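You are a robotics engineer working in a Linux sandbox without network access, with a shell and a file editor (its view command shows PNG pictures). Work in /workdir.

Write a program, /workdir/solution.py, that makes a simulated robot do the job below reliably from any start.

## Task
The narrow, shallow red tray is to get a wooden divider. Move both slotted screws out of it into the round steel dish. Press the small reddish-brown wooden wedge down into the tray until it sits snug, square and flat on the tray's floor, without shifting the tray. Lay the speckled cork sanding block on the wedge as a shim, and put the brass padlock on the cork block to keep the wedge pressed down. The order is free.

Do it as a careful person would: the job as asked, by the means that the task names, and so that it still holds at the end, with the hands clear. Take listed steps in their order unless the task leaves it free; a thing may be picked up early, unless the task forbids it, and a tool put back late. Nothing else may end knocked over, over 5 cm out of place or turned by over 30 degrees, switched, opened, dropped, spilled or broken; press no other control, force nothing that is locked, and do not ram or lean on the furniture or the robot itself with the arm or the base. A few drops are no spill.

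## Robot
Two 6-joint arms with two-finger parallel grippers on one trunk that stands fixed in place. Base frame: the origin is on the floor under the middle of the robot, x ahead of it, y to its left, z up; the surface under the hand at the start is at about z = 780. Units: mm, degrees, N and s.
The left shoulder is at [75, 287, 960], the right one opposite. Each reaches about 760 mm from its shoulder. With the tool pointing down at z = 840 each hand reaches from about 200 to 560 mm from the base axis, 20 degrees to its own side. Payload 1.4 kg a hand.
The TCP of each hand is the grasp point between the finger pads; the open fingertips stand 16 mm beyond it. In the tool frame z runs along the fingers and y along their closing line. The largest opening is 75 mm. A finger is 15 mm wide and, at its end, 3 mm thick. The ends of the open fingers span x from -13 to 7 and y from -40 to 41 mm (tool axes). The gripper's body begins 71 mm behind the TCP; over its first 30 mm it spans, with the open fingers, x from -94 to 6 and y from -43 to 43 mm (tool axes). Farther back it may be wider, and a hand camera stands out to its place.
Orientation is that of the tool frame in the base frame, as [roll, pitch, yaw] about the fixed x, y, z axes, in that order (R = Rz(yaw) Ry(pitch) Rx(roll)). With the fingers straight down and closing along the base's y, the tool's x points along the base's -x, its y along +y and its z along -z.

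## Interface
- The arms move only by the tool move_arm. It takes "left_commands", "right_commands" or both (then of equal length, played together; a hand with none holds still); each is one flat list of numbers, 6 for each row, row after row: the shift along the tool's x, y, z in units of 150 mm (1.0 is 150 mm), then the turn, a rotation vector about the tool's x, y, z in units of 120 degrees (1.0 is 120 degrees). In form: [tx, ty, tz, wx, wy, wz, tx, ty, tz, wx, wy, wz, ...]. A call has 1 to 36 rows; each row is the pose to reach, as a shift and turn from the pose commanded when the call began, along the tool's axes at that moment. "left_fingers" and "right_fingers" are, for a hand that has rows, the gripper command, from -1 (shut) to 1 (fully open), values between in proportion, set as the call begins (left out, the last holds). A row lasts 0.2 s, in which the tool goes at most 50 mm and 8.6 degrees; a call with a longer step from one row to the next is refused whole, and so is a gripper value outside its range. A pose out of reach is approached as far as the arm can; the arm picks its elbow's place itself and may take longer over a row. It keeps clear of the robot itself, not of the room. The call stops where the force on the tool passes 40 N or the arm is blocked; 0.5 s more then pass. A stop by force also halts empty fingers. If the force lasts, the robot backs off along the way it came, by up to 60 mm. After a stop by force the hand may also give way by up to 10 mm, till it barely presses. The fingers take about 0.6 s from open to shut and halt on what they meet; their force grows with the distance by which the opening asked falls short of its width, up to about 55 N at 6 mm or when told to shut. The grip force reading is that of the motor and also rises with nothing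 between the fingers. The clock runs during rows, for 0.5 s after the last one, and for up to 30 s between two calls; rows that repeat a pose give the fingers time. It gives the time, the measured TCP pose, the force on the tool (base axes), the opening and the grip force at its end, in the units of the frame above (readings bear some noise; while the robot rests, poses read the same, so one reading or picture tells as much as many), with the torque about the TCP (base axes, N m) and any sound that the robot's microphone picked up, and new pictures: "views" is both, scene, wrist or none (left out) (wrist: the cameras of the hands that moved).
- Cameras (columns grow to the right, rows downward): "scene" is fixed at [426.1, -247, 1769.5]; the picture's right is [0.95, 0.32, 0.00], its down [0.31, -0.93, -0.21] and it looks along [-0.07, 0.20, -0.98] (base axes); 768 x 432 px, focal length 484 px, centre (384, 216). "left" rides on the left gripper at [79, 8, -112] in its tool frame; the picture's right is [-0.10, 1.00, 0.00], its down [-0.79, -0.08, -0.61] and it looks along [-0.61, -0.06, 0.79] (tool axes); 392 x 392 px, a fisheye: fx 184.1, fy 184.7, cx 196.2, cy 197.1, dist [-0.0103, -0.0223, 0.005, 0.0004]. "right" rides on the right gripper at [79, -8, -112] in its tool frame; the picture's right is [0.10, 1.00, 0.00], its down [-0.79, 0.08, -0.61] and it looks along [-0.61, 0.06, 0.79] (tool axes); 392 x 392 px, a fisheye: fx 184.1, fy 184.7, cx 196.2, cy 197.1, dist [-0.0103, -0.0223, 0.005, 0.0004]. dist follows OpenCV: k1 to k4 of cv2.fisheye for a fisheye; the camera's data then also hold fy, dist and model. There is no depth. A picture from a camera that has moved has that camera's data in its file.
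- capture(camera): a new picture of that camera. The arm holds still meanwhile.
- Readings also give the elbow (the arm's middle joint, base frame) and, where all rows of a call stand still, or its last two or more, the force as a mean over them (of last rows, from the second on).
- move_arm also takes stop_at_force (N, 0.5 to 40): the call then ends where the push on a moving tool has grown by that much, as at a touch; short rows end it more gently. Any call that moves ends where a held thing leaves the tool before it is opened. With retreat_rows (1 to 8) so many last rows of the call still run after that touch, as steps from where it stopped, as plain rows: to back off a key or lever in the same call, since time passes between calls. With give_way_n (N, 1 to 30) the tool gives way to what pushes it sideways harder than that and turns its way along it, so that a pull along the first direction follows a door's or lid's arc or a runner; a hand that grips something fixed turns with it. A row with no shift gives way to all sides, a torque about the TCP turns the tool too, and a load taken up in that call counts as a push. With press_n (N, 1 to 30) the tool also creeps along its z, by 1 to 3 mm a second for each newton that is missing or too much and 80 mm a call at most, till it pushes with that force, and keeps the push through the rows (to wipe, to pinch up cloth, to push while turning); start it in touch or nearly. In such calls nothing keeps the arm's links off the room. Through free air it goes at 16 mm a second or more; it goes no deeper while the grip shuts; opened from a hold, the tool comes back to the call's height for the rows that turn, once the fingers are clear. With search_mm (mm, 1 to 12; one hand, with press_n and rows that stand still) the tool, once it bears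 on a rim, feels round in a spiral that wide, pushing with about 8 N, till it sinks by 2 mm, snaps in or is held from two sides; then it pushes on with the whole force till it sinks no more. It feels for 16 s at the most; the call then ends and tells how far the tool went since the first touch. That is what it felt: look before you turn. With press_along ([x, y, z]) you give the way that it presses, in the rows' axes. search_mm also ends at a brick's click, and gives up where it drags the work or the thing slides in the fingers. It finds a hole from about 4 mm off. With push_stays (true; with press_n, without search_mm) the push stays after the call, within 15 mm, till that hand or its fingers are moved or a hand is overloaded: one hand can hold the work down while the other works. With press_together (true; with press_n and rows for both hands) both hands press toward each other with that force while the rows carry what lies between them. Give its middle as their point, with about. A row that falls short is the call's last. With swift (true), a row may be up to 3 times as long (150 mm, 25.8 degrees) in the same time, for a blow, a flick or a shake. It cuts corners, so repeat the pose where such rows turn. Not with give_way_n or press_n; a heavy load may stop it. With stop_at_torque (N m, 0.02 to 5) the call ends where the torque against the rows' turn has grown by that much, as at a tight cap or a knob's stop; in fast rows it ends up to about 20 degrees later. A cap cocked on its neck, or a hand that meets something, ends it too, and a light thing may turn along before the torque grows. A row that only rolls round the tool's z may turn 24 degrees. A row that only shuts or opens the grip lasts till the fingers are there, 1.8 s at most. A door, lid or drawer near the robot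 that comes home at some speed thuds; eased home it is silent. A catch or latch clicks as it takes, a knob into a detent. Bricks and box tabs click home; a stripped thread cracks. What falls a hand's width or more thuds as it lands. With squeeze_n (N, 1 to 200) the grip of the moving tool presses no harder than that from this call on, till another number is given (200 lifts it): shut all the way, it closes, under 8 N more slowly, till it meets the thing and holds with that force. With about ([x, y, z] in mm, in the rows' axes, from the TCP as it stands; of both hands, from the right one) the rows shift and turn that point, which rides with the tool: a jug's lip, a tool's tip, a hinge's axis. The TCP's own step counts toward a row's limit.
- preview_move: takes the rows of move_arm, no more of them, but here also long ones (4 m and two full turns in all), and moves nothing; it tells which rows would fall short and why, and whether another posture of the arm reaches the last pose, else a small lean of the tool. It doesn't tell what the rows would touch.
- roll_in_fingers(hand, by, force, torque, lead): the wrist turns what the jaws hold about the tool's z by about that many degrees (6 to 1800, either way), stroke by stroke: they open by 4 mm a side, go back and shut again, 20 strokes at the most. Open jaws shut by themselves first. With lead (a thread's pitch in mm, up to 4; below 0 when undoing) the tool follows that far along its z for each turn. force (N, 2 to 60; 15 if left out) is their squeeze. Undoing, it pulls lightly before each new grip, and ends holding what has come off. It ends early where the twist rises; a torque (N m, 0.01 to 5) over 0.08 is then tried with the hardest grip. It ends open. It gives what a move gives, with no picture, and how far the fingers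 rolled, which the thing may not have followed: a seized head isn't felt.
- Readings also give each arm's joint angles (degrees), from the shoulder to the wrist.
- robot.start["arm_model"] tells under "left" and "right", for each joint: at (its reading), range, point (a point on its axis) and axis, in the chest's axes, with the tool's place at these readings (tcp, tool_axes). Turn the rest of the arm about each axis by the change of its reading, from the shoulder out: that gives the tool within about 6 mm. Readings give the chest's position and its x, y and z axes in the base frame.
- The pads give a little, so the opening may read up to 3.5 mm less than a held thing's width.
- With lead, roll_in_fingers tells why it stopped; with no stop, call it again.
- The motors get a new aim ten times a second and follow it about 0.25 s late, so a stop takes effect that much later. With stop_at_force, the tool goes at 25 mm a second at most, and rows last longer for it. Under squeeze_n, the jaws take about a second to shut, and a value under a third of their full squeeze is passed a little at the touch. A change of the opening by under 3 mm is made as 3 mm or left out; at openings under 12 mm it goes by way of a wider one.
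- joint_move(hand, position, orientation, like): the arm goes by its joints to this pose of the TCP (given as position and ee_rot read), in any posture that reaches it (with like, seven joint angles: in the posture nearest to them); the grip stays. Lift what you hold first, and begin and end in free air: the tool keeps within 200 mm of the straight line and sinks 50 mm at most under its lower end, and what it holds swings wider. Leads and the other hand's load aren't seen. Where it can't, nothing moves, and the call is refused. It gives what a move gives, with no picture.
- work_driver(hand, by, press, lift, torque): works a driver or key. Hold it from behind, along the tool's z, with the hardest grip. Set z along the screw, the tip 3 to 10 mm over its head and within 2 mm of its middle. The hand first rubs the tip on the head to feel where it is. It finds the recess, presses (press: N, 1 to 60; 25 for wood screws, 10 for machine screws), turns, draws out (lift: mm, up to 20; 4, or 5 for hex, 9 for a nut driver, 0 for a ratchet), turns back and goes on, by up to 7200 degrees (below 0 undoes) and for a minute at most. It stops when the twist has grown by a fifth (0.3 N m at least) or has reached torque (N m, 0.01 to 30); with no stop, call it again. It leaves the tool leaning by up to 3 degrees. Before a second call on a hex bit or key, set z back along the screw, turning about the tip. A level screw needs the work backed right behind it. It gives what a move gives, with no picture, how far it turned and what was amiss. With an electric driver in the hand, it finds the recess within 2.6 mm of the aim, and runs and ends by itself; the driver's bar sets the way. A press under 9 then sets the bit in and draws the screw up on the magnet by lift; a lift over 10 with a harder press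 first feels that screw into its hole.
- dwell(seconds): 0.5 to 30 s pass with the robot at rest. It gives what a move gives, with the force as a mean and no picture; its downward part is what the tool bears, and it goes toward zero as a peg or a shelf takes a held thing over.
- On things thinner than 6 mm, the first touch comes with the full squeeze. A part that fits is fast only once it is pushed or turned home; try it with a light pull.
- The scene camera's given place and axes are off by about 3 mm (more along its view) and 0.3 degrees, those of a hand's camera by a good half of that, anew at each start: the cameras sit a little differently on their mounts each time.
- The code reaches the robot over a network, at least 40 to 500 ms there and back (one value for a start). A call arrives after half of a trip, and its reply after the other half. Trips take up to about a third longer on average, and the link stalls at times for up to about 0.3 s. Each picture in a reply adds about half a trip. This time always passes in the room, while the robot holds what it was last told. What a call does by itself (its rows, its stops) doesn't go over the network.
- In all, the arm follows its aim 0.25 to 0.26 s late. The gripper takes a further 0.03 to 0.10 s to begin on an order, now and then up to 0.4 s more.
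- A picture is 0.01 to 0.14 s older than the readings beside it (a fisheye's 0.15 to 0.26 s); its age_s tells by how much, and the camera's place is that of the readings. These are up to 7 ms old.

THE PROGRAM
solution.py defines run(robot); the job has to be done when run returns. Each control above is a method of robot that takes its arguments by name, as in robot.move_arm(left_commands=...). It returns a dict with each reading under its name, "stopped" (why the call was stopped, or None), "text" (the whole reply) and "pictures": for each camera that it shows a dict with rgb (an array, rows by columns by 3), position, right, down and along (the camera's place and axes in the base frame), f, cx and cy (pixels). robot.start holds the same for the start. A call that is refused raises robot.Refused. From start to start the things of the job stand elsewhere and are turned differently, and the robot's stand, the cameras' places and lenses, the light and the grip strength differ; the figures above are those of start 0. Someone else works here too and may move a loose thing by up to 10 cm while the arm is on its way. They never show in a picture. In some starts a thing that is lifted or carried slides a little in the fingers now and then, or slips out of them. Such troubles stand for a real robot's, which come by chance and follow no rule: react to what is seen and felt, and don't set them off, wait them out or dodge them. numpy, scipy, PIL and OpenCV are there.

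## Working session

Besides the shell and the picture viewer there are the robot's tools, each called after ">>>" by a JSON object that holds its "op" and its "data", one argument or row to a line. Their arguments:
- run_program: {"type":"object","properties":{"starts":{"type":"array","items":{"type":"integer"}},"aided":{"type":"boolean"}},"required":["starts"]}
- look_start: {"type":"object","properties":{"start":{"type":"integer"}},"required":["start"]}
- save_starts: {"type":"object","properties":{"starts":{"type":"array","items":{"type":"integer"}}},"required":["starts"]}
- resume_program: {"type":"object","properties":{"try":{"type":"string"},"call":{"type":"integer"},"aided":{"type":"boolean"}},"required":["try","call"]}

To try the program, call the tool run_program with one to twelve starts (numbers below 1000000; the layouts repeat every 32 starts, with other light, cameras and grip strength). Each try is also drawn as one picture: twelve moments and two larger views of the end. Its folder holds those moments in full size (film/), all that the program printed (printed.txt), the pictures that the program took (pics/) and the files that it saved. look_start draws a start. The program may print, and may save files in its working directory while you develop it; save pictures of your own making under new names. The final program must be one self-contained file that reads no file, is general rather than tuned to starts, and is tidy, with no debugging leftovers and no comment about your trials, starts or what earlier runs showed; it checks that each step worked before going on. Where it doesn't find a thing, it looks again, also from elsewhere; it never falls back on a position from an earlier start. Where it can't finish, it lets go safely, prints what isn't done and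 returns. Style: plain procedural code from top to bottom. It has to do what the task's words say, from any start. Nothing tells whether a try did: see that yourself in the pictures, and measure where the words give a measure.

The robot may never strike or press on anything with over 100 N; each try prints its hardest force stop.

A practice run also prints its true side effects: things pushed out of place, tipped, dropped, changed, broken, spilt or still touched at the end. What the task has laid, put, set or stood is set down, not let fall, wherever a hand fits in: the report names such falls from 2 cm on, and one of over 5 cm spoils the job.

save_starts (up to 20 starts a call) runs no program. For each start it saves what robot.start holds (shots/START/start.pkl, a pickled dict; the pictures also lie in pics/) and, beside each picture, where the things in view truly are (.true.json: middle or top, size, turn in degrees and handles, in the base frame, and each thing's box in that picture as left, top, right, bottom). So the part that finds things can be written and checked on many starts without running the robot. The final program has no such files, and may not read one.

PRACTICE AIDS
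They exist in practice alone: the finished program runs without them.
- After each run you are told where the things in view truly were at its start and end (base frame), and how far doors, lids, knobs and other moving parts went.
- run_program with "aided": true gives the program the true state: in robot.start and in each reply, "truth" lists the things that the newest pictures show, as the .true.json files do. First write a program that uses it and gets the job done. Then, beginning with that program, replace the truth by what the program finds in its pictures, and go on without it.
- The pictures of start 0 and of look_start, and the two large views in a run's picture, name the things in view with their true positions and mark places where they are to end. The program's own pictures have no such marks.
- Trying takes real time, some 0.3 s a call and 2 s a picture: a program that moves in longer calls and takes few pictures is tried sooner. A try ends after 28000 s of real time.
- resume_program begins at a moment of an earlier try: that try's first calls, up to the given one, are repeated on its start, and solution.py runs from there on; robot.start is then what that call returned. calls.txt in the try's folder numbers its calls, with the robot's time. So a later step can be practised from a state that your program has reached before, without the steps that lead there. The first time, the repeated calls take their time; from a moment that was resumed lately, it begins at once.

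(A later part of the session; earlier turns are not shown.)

View /tmp/s220.png

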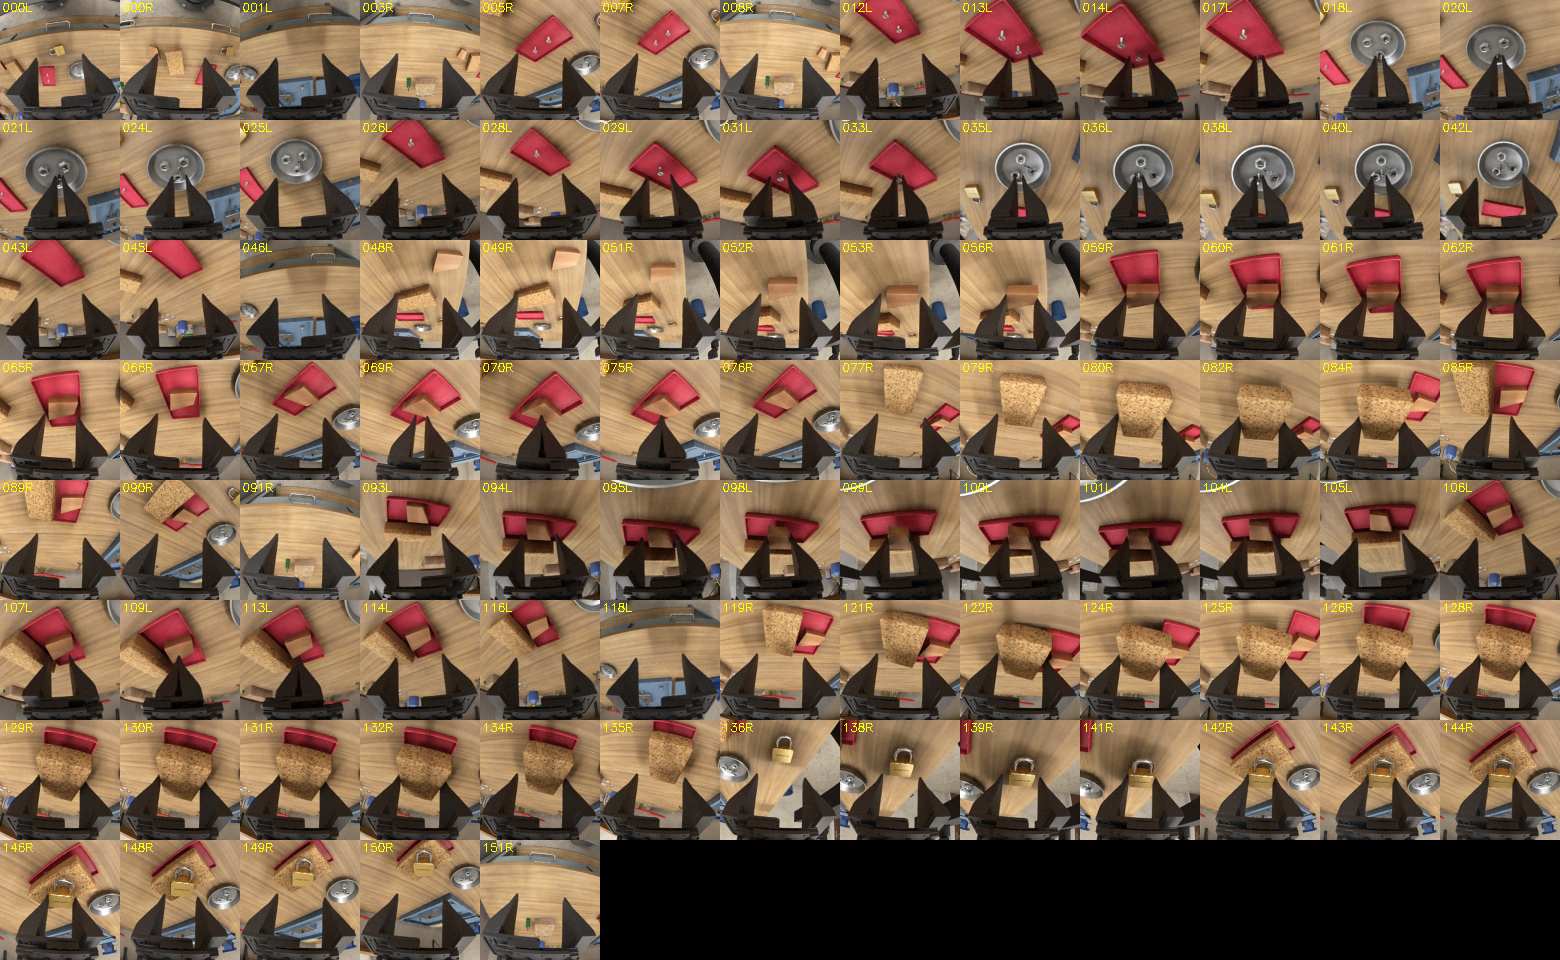

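View /tmp/s210.png

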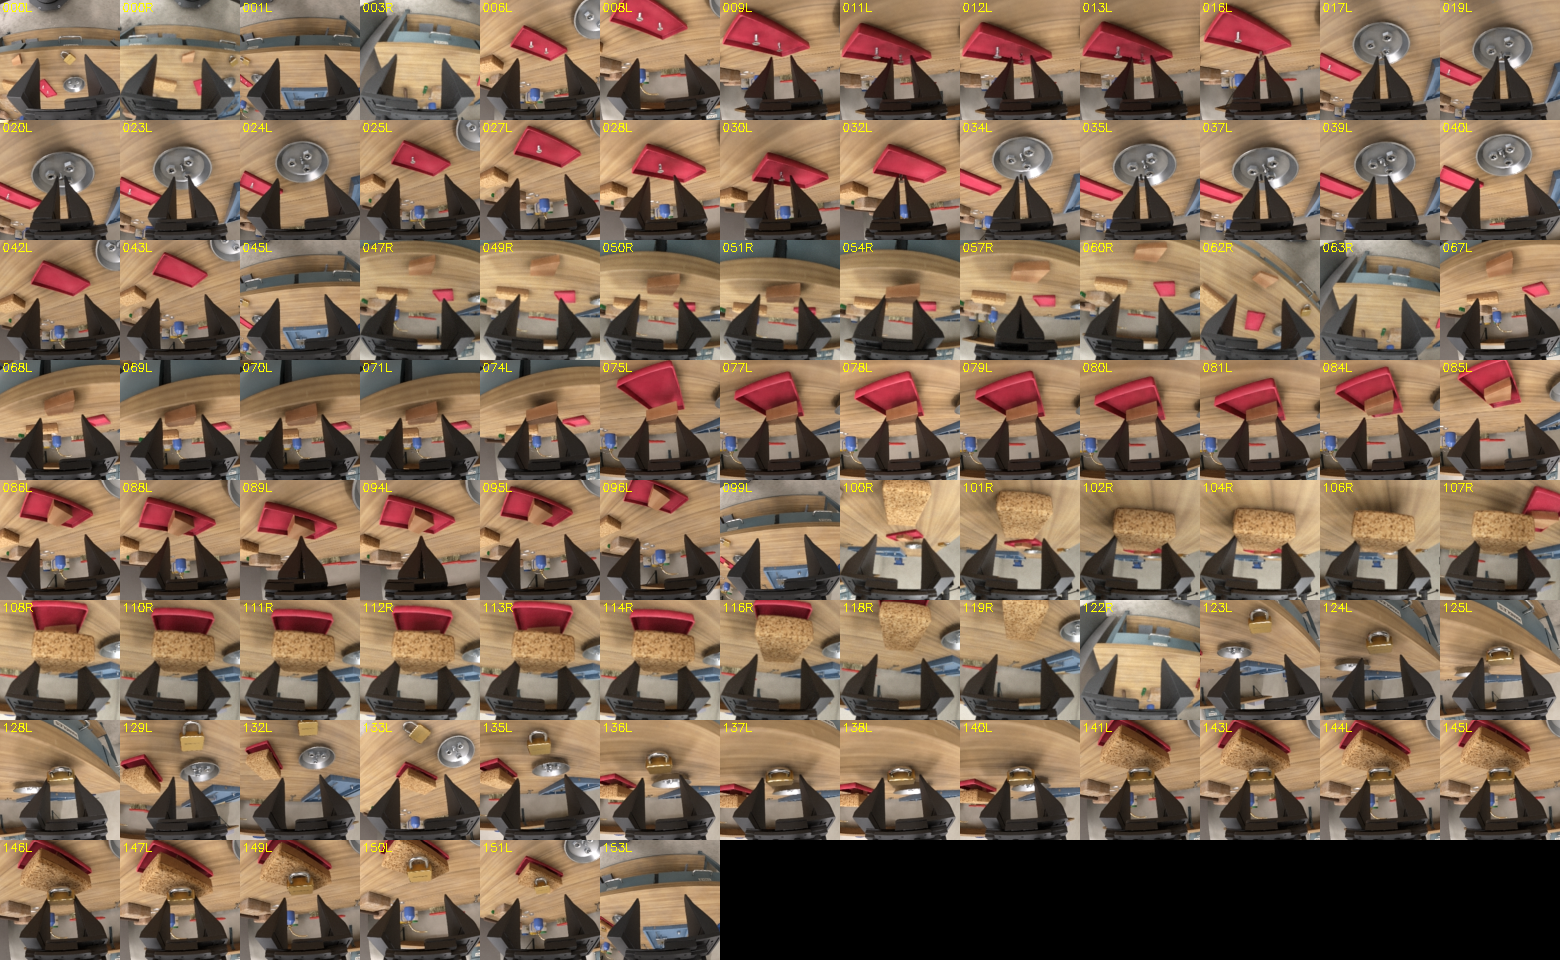

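View /tmp/s223.png

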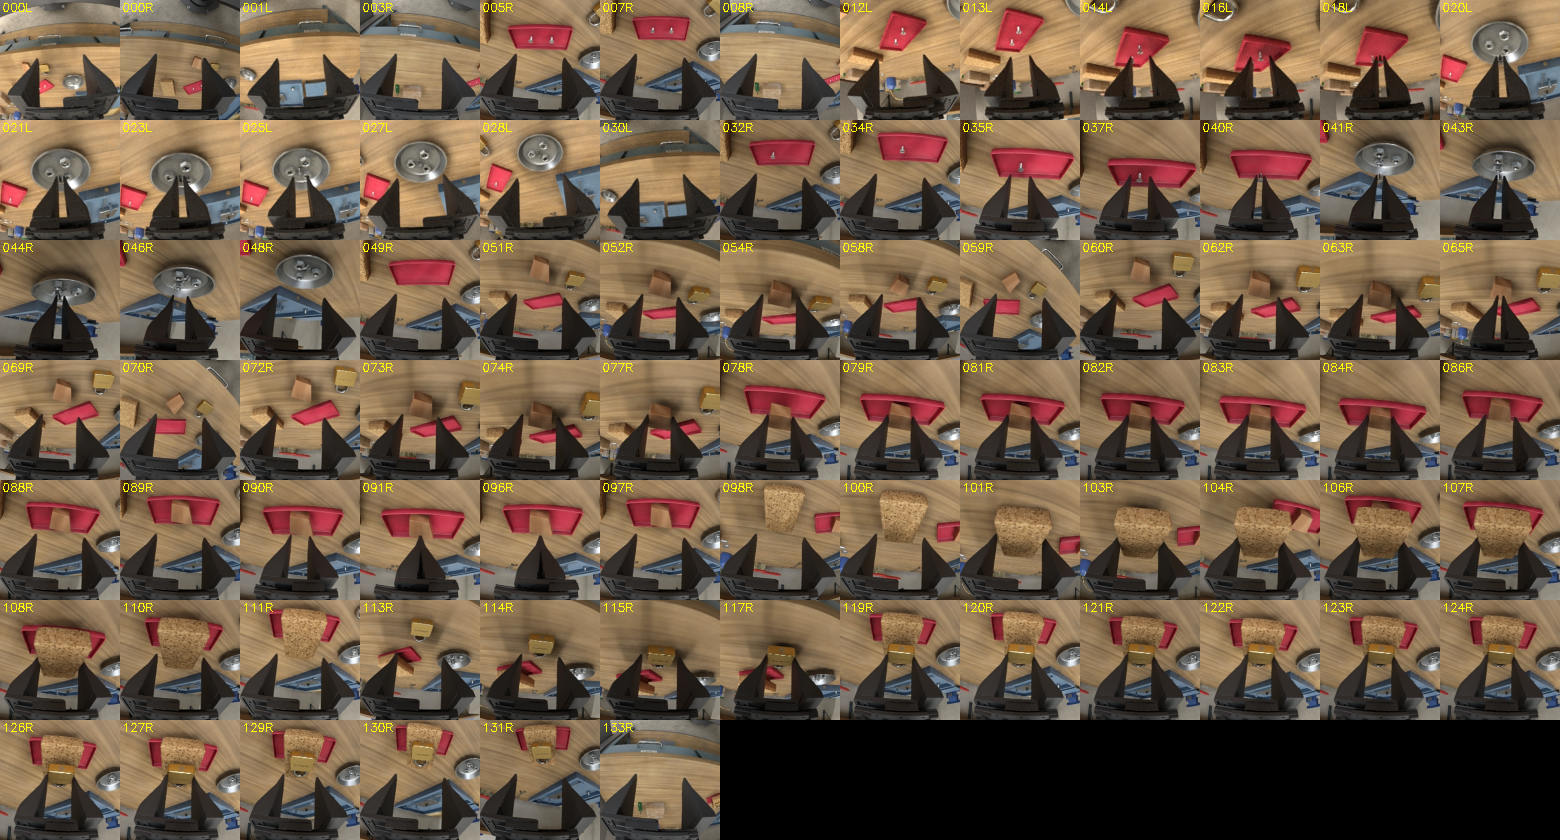

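View /tmp/s226.png

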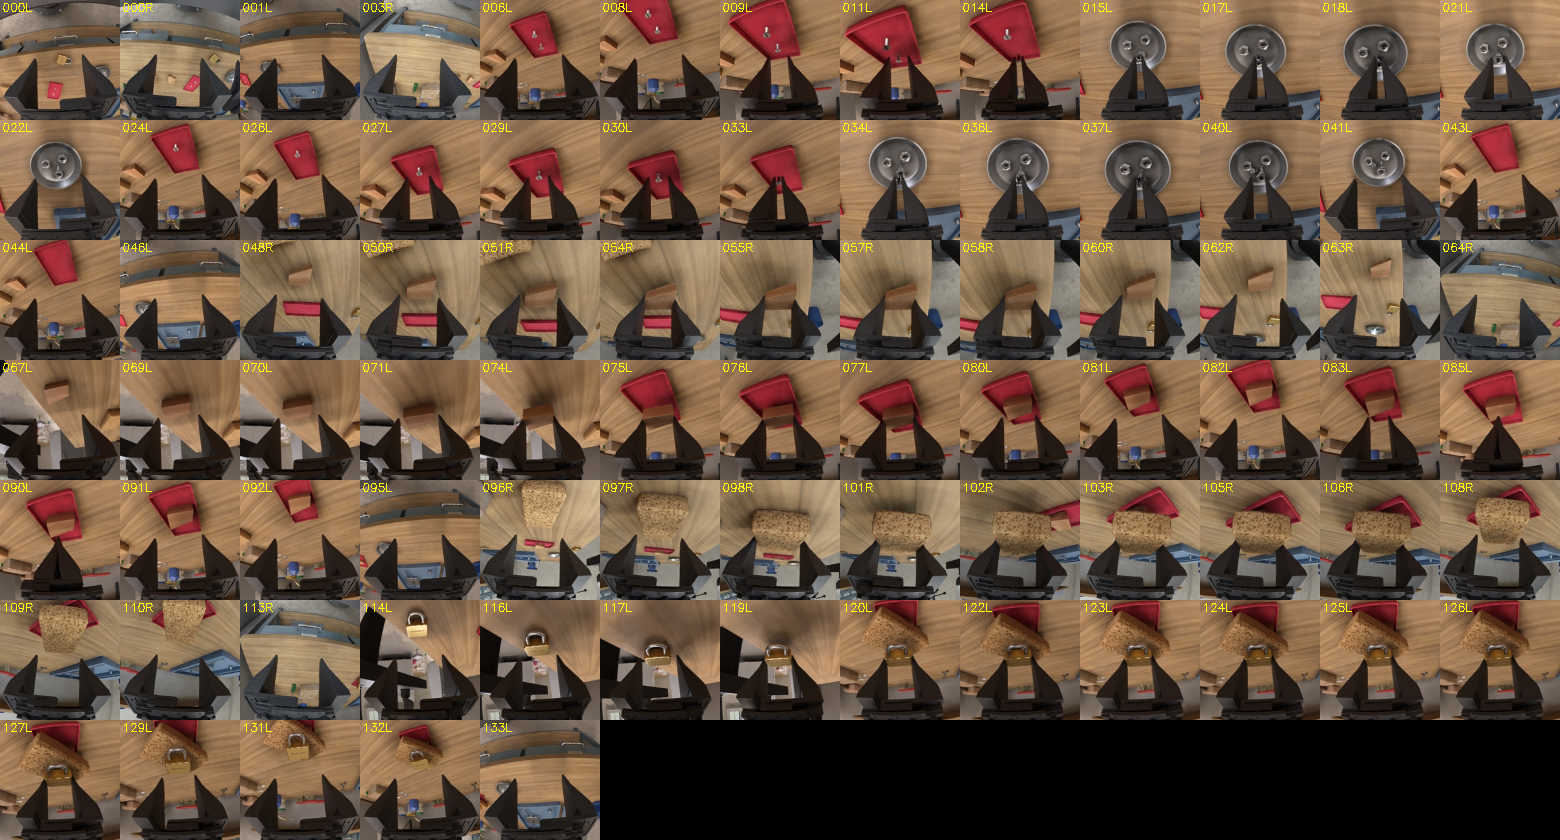

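View /tmp/s225.png

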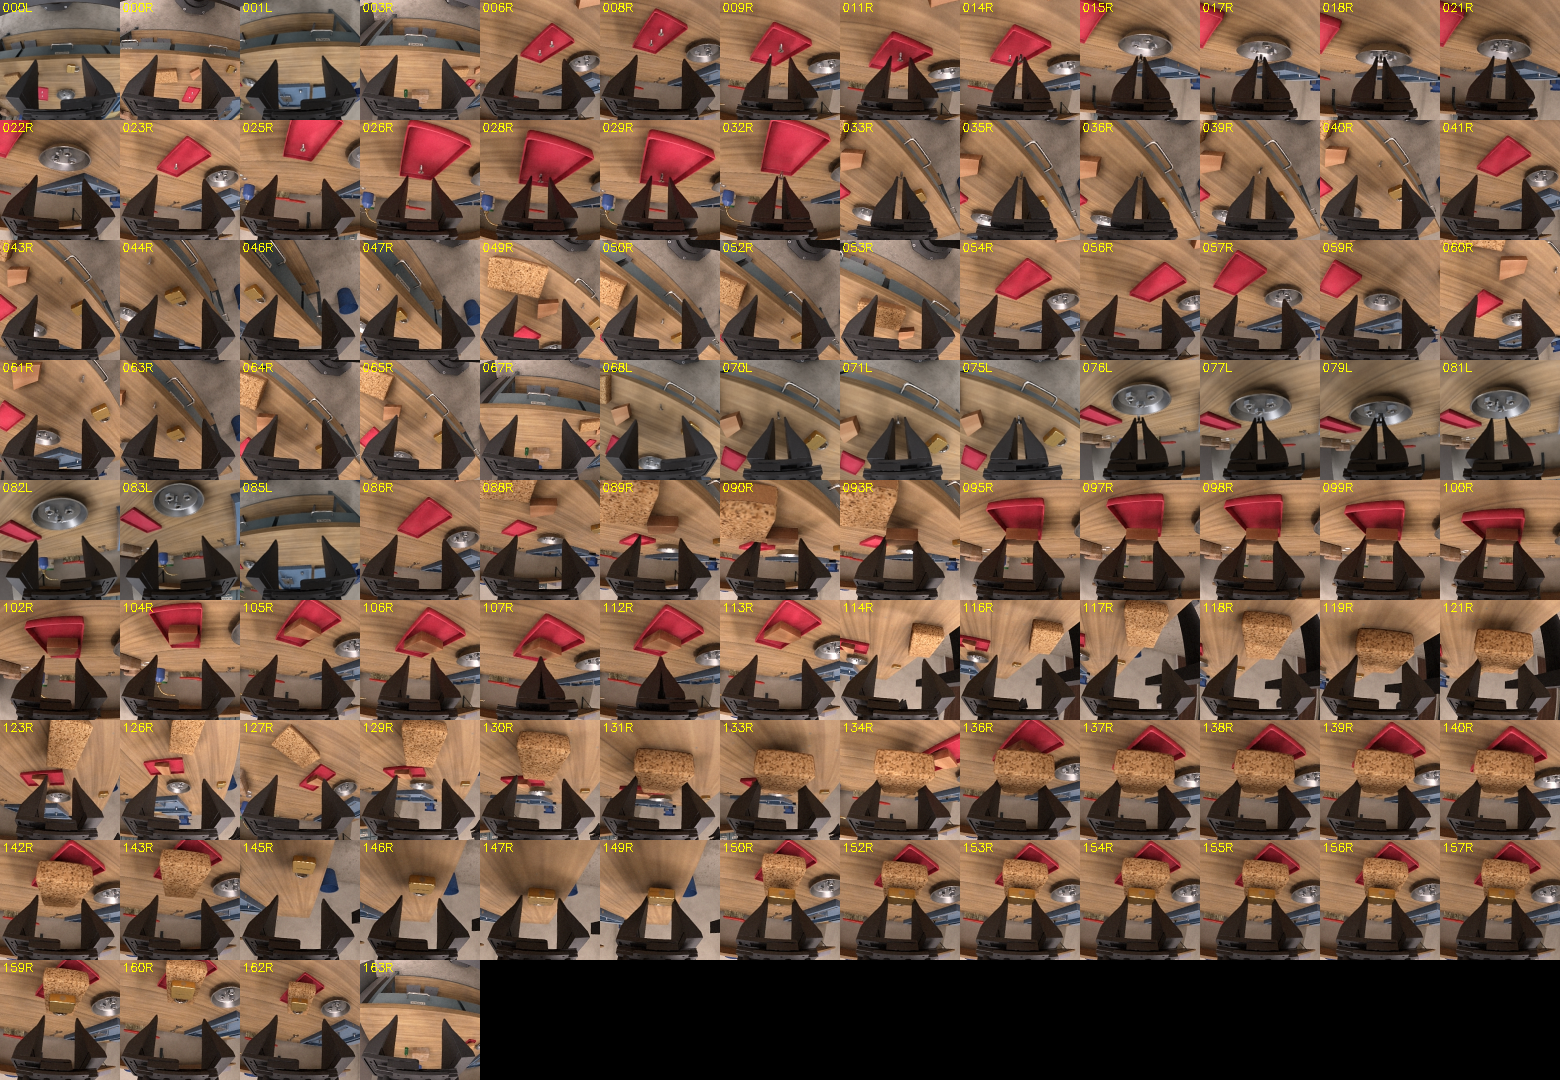

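View /tmp/s228.png

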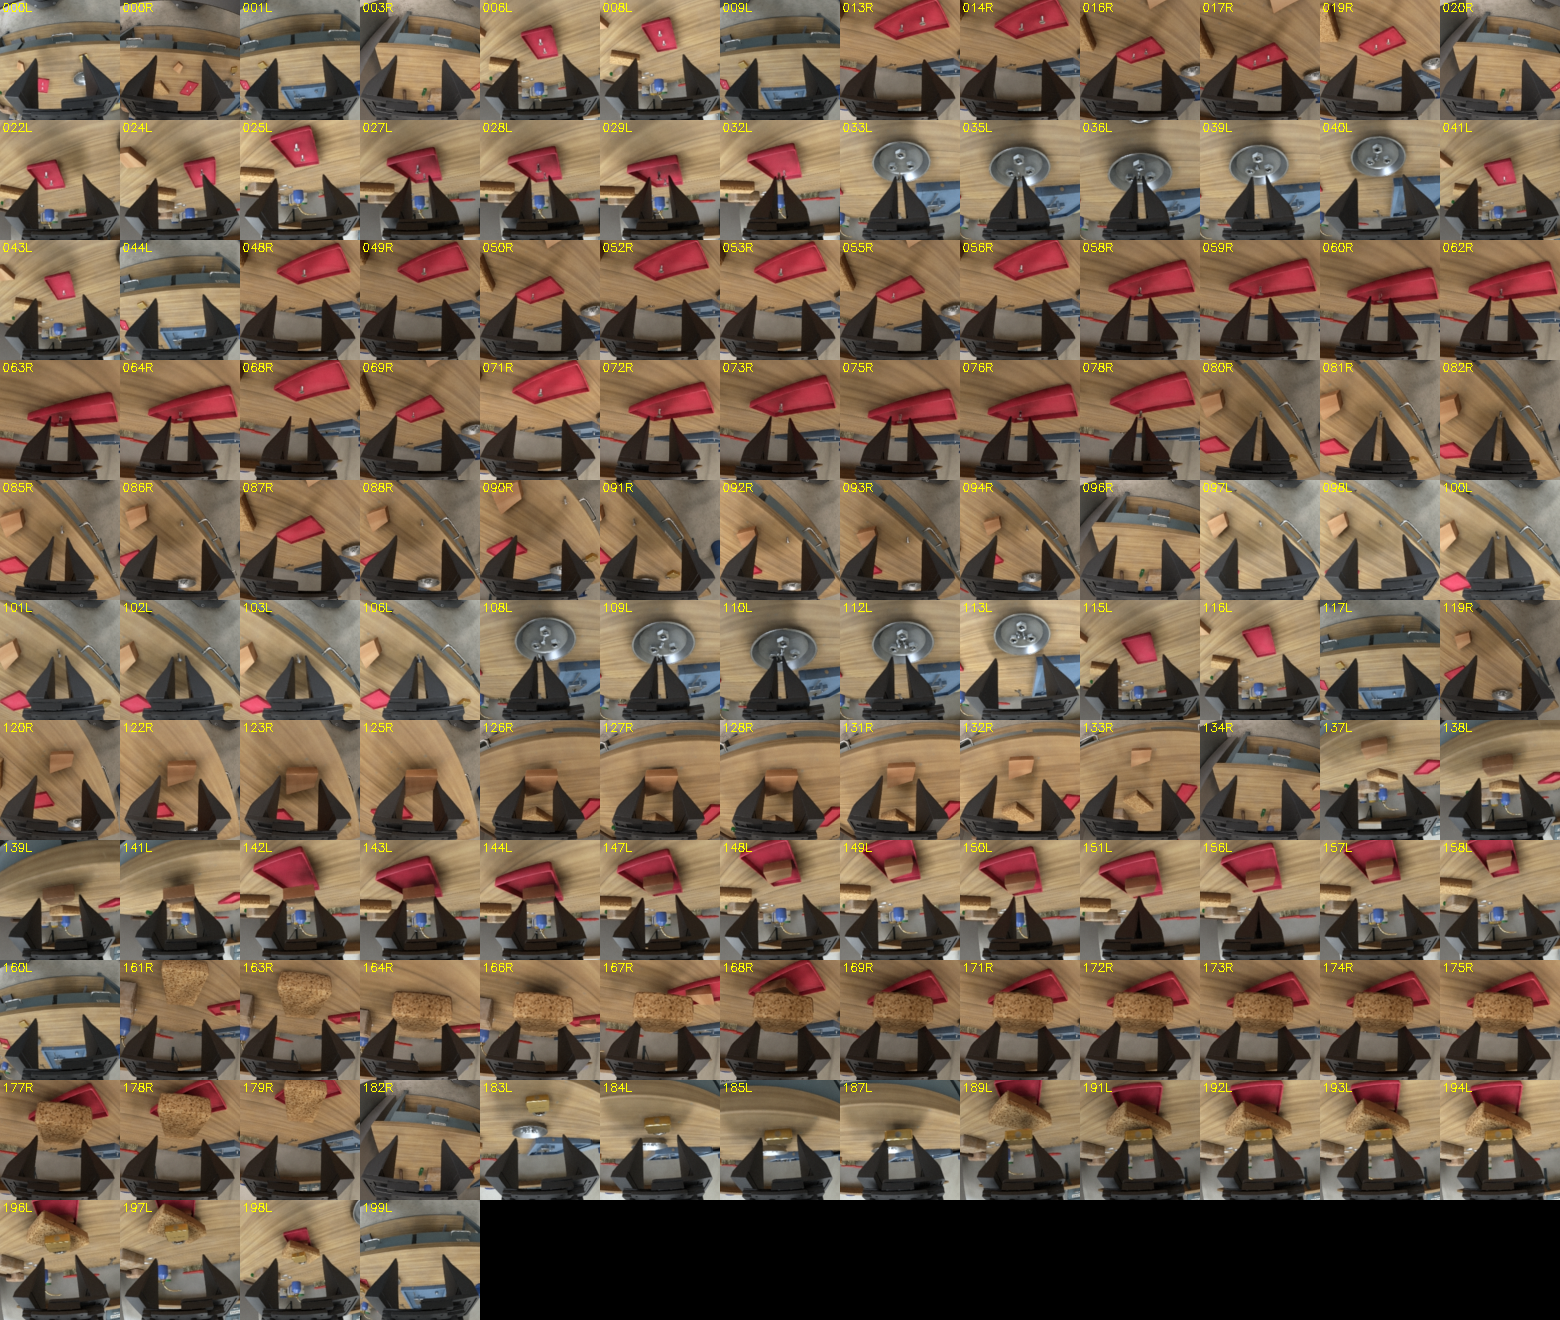

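```bash
cd /workdir; cmp solution.py /tmp/final_036.py && echo same; grep -nE "trace|truth|open\(|pickle|imwrite|imread" solution.py; python -m py_compile solution.py && echo compiles
```

```text
same
compiles
```

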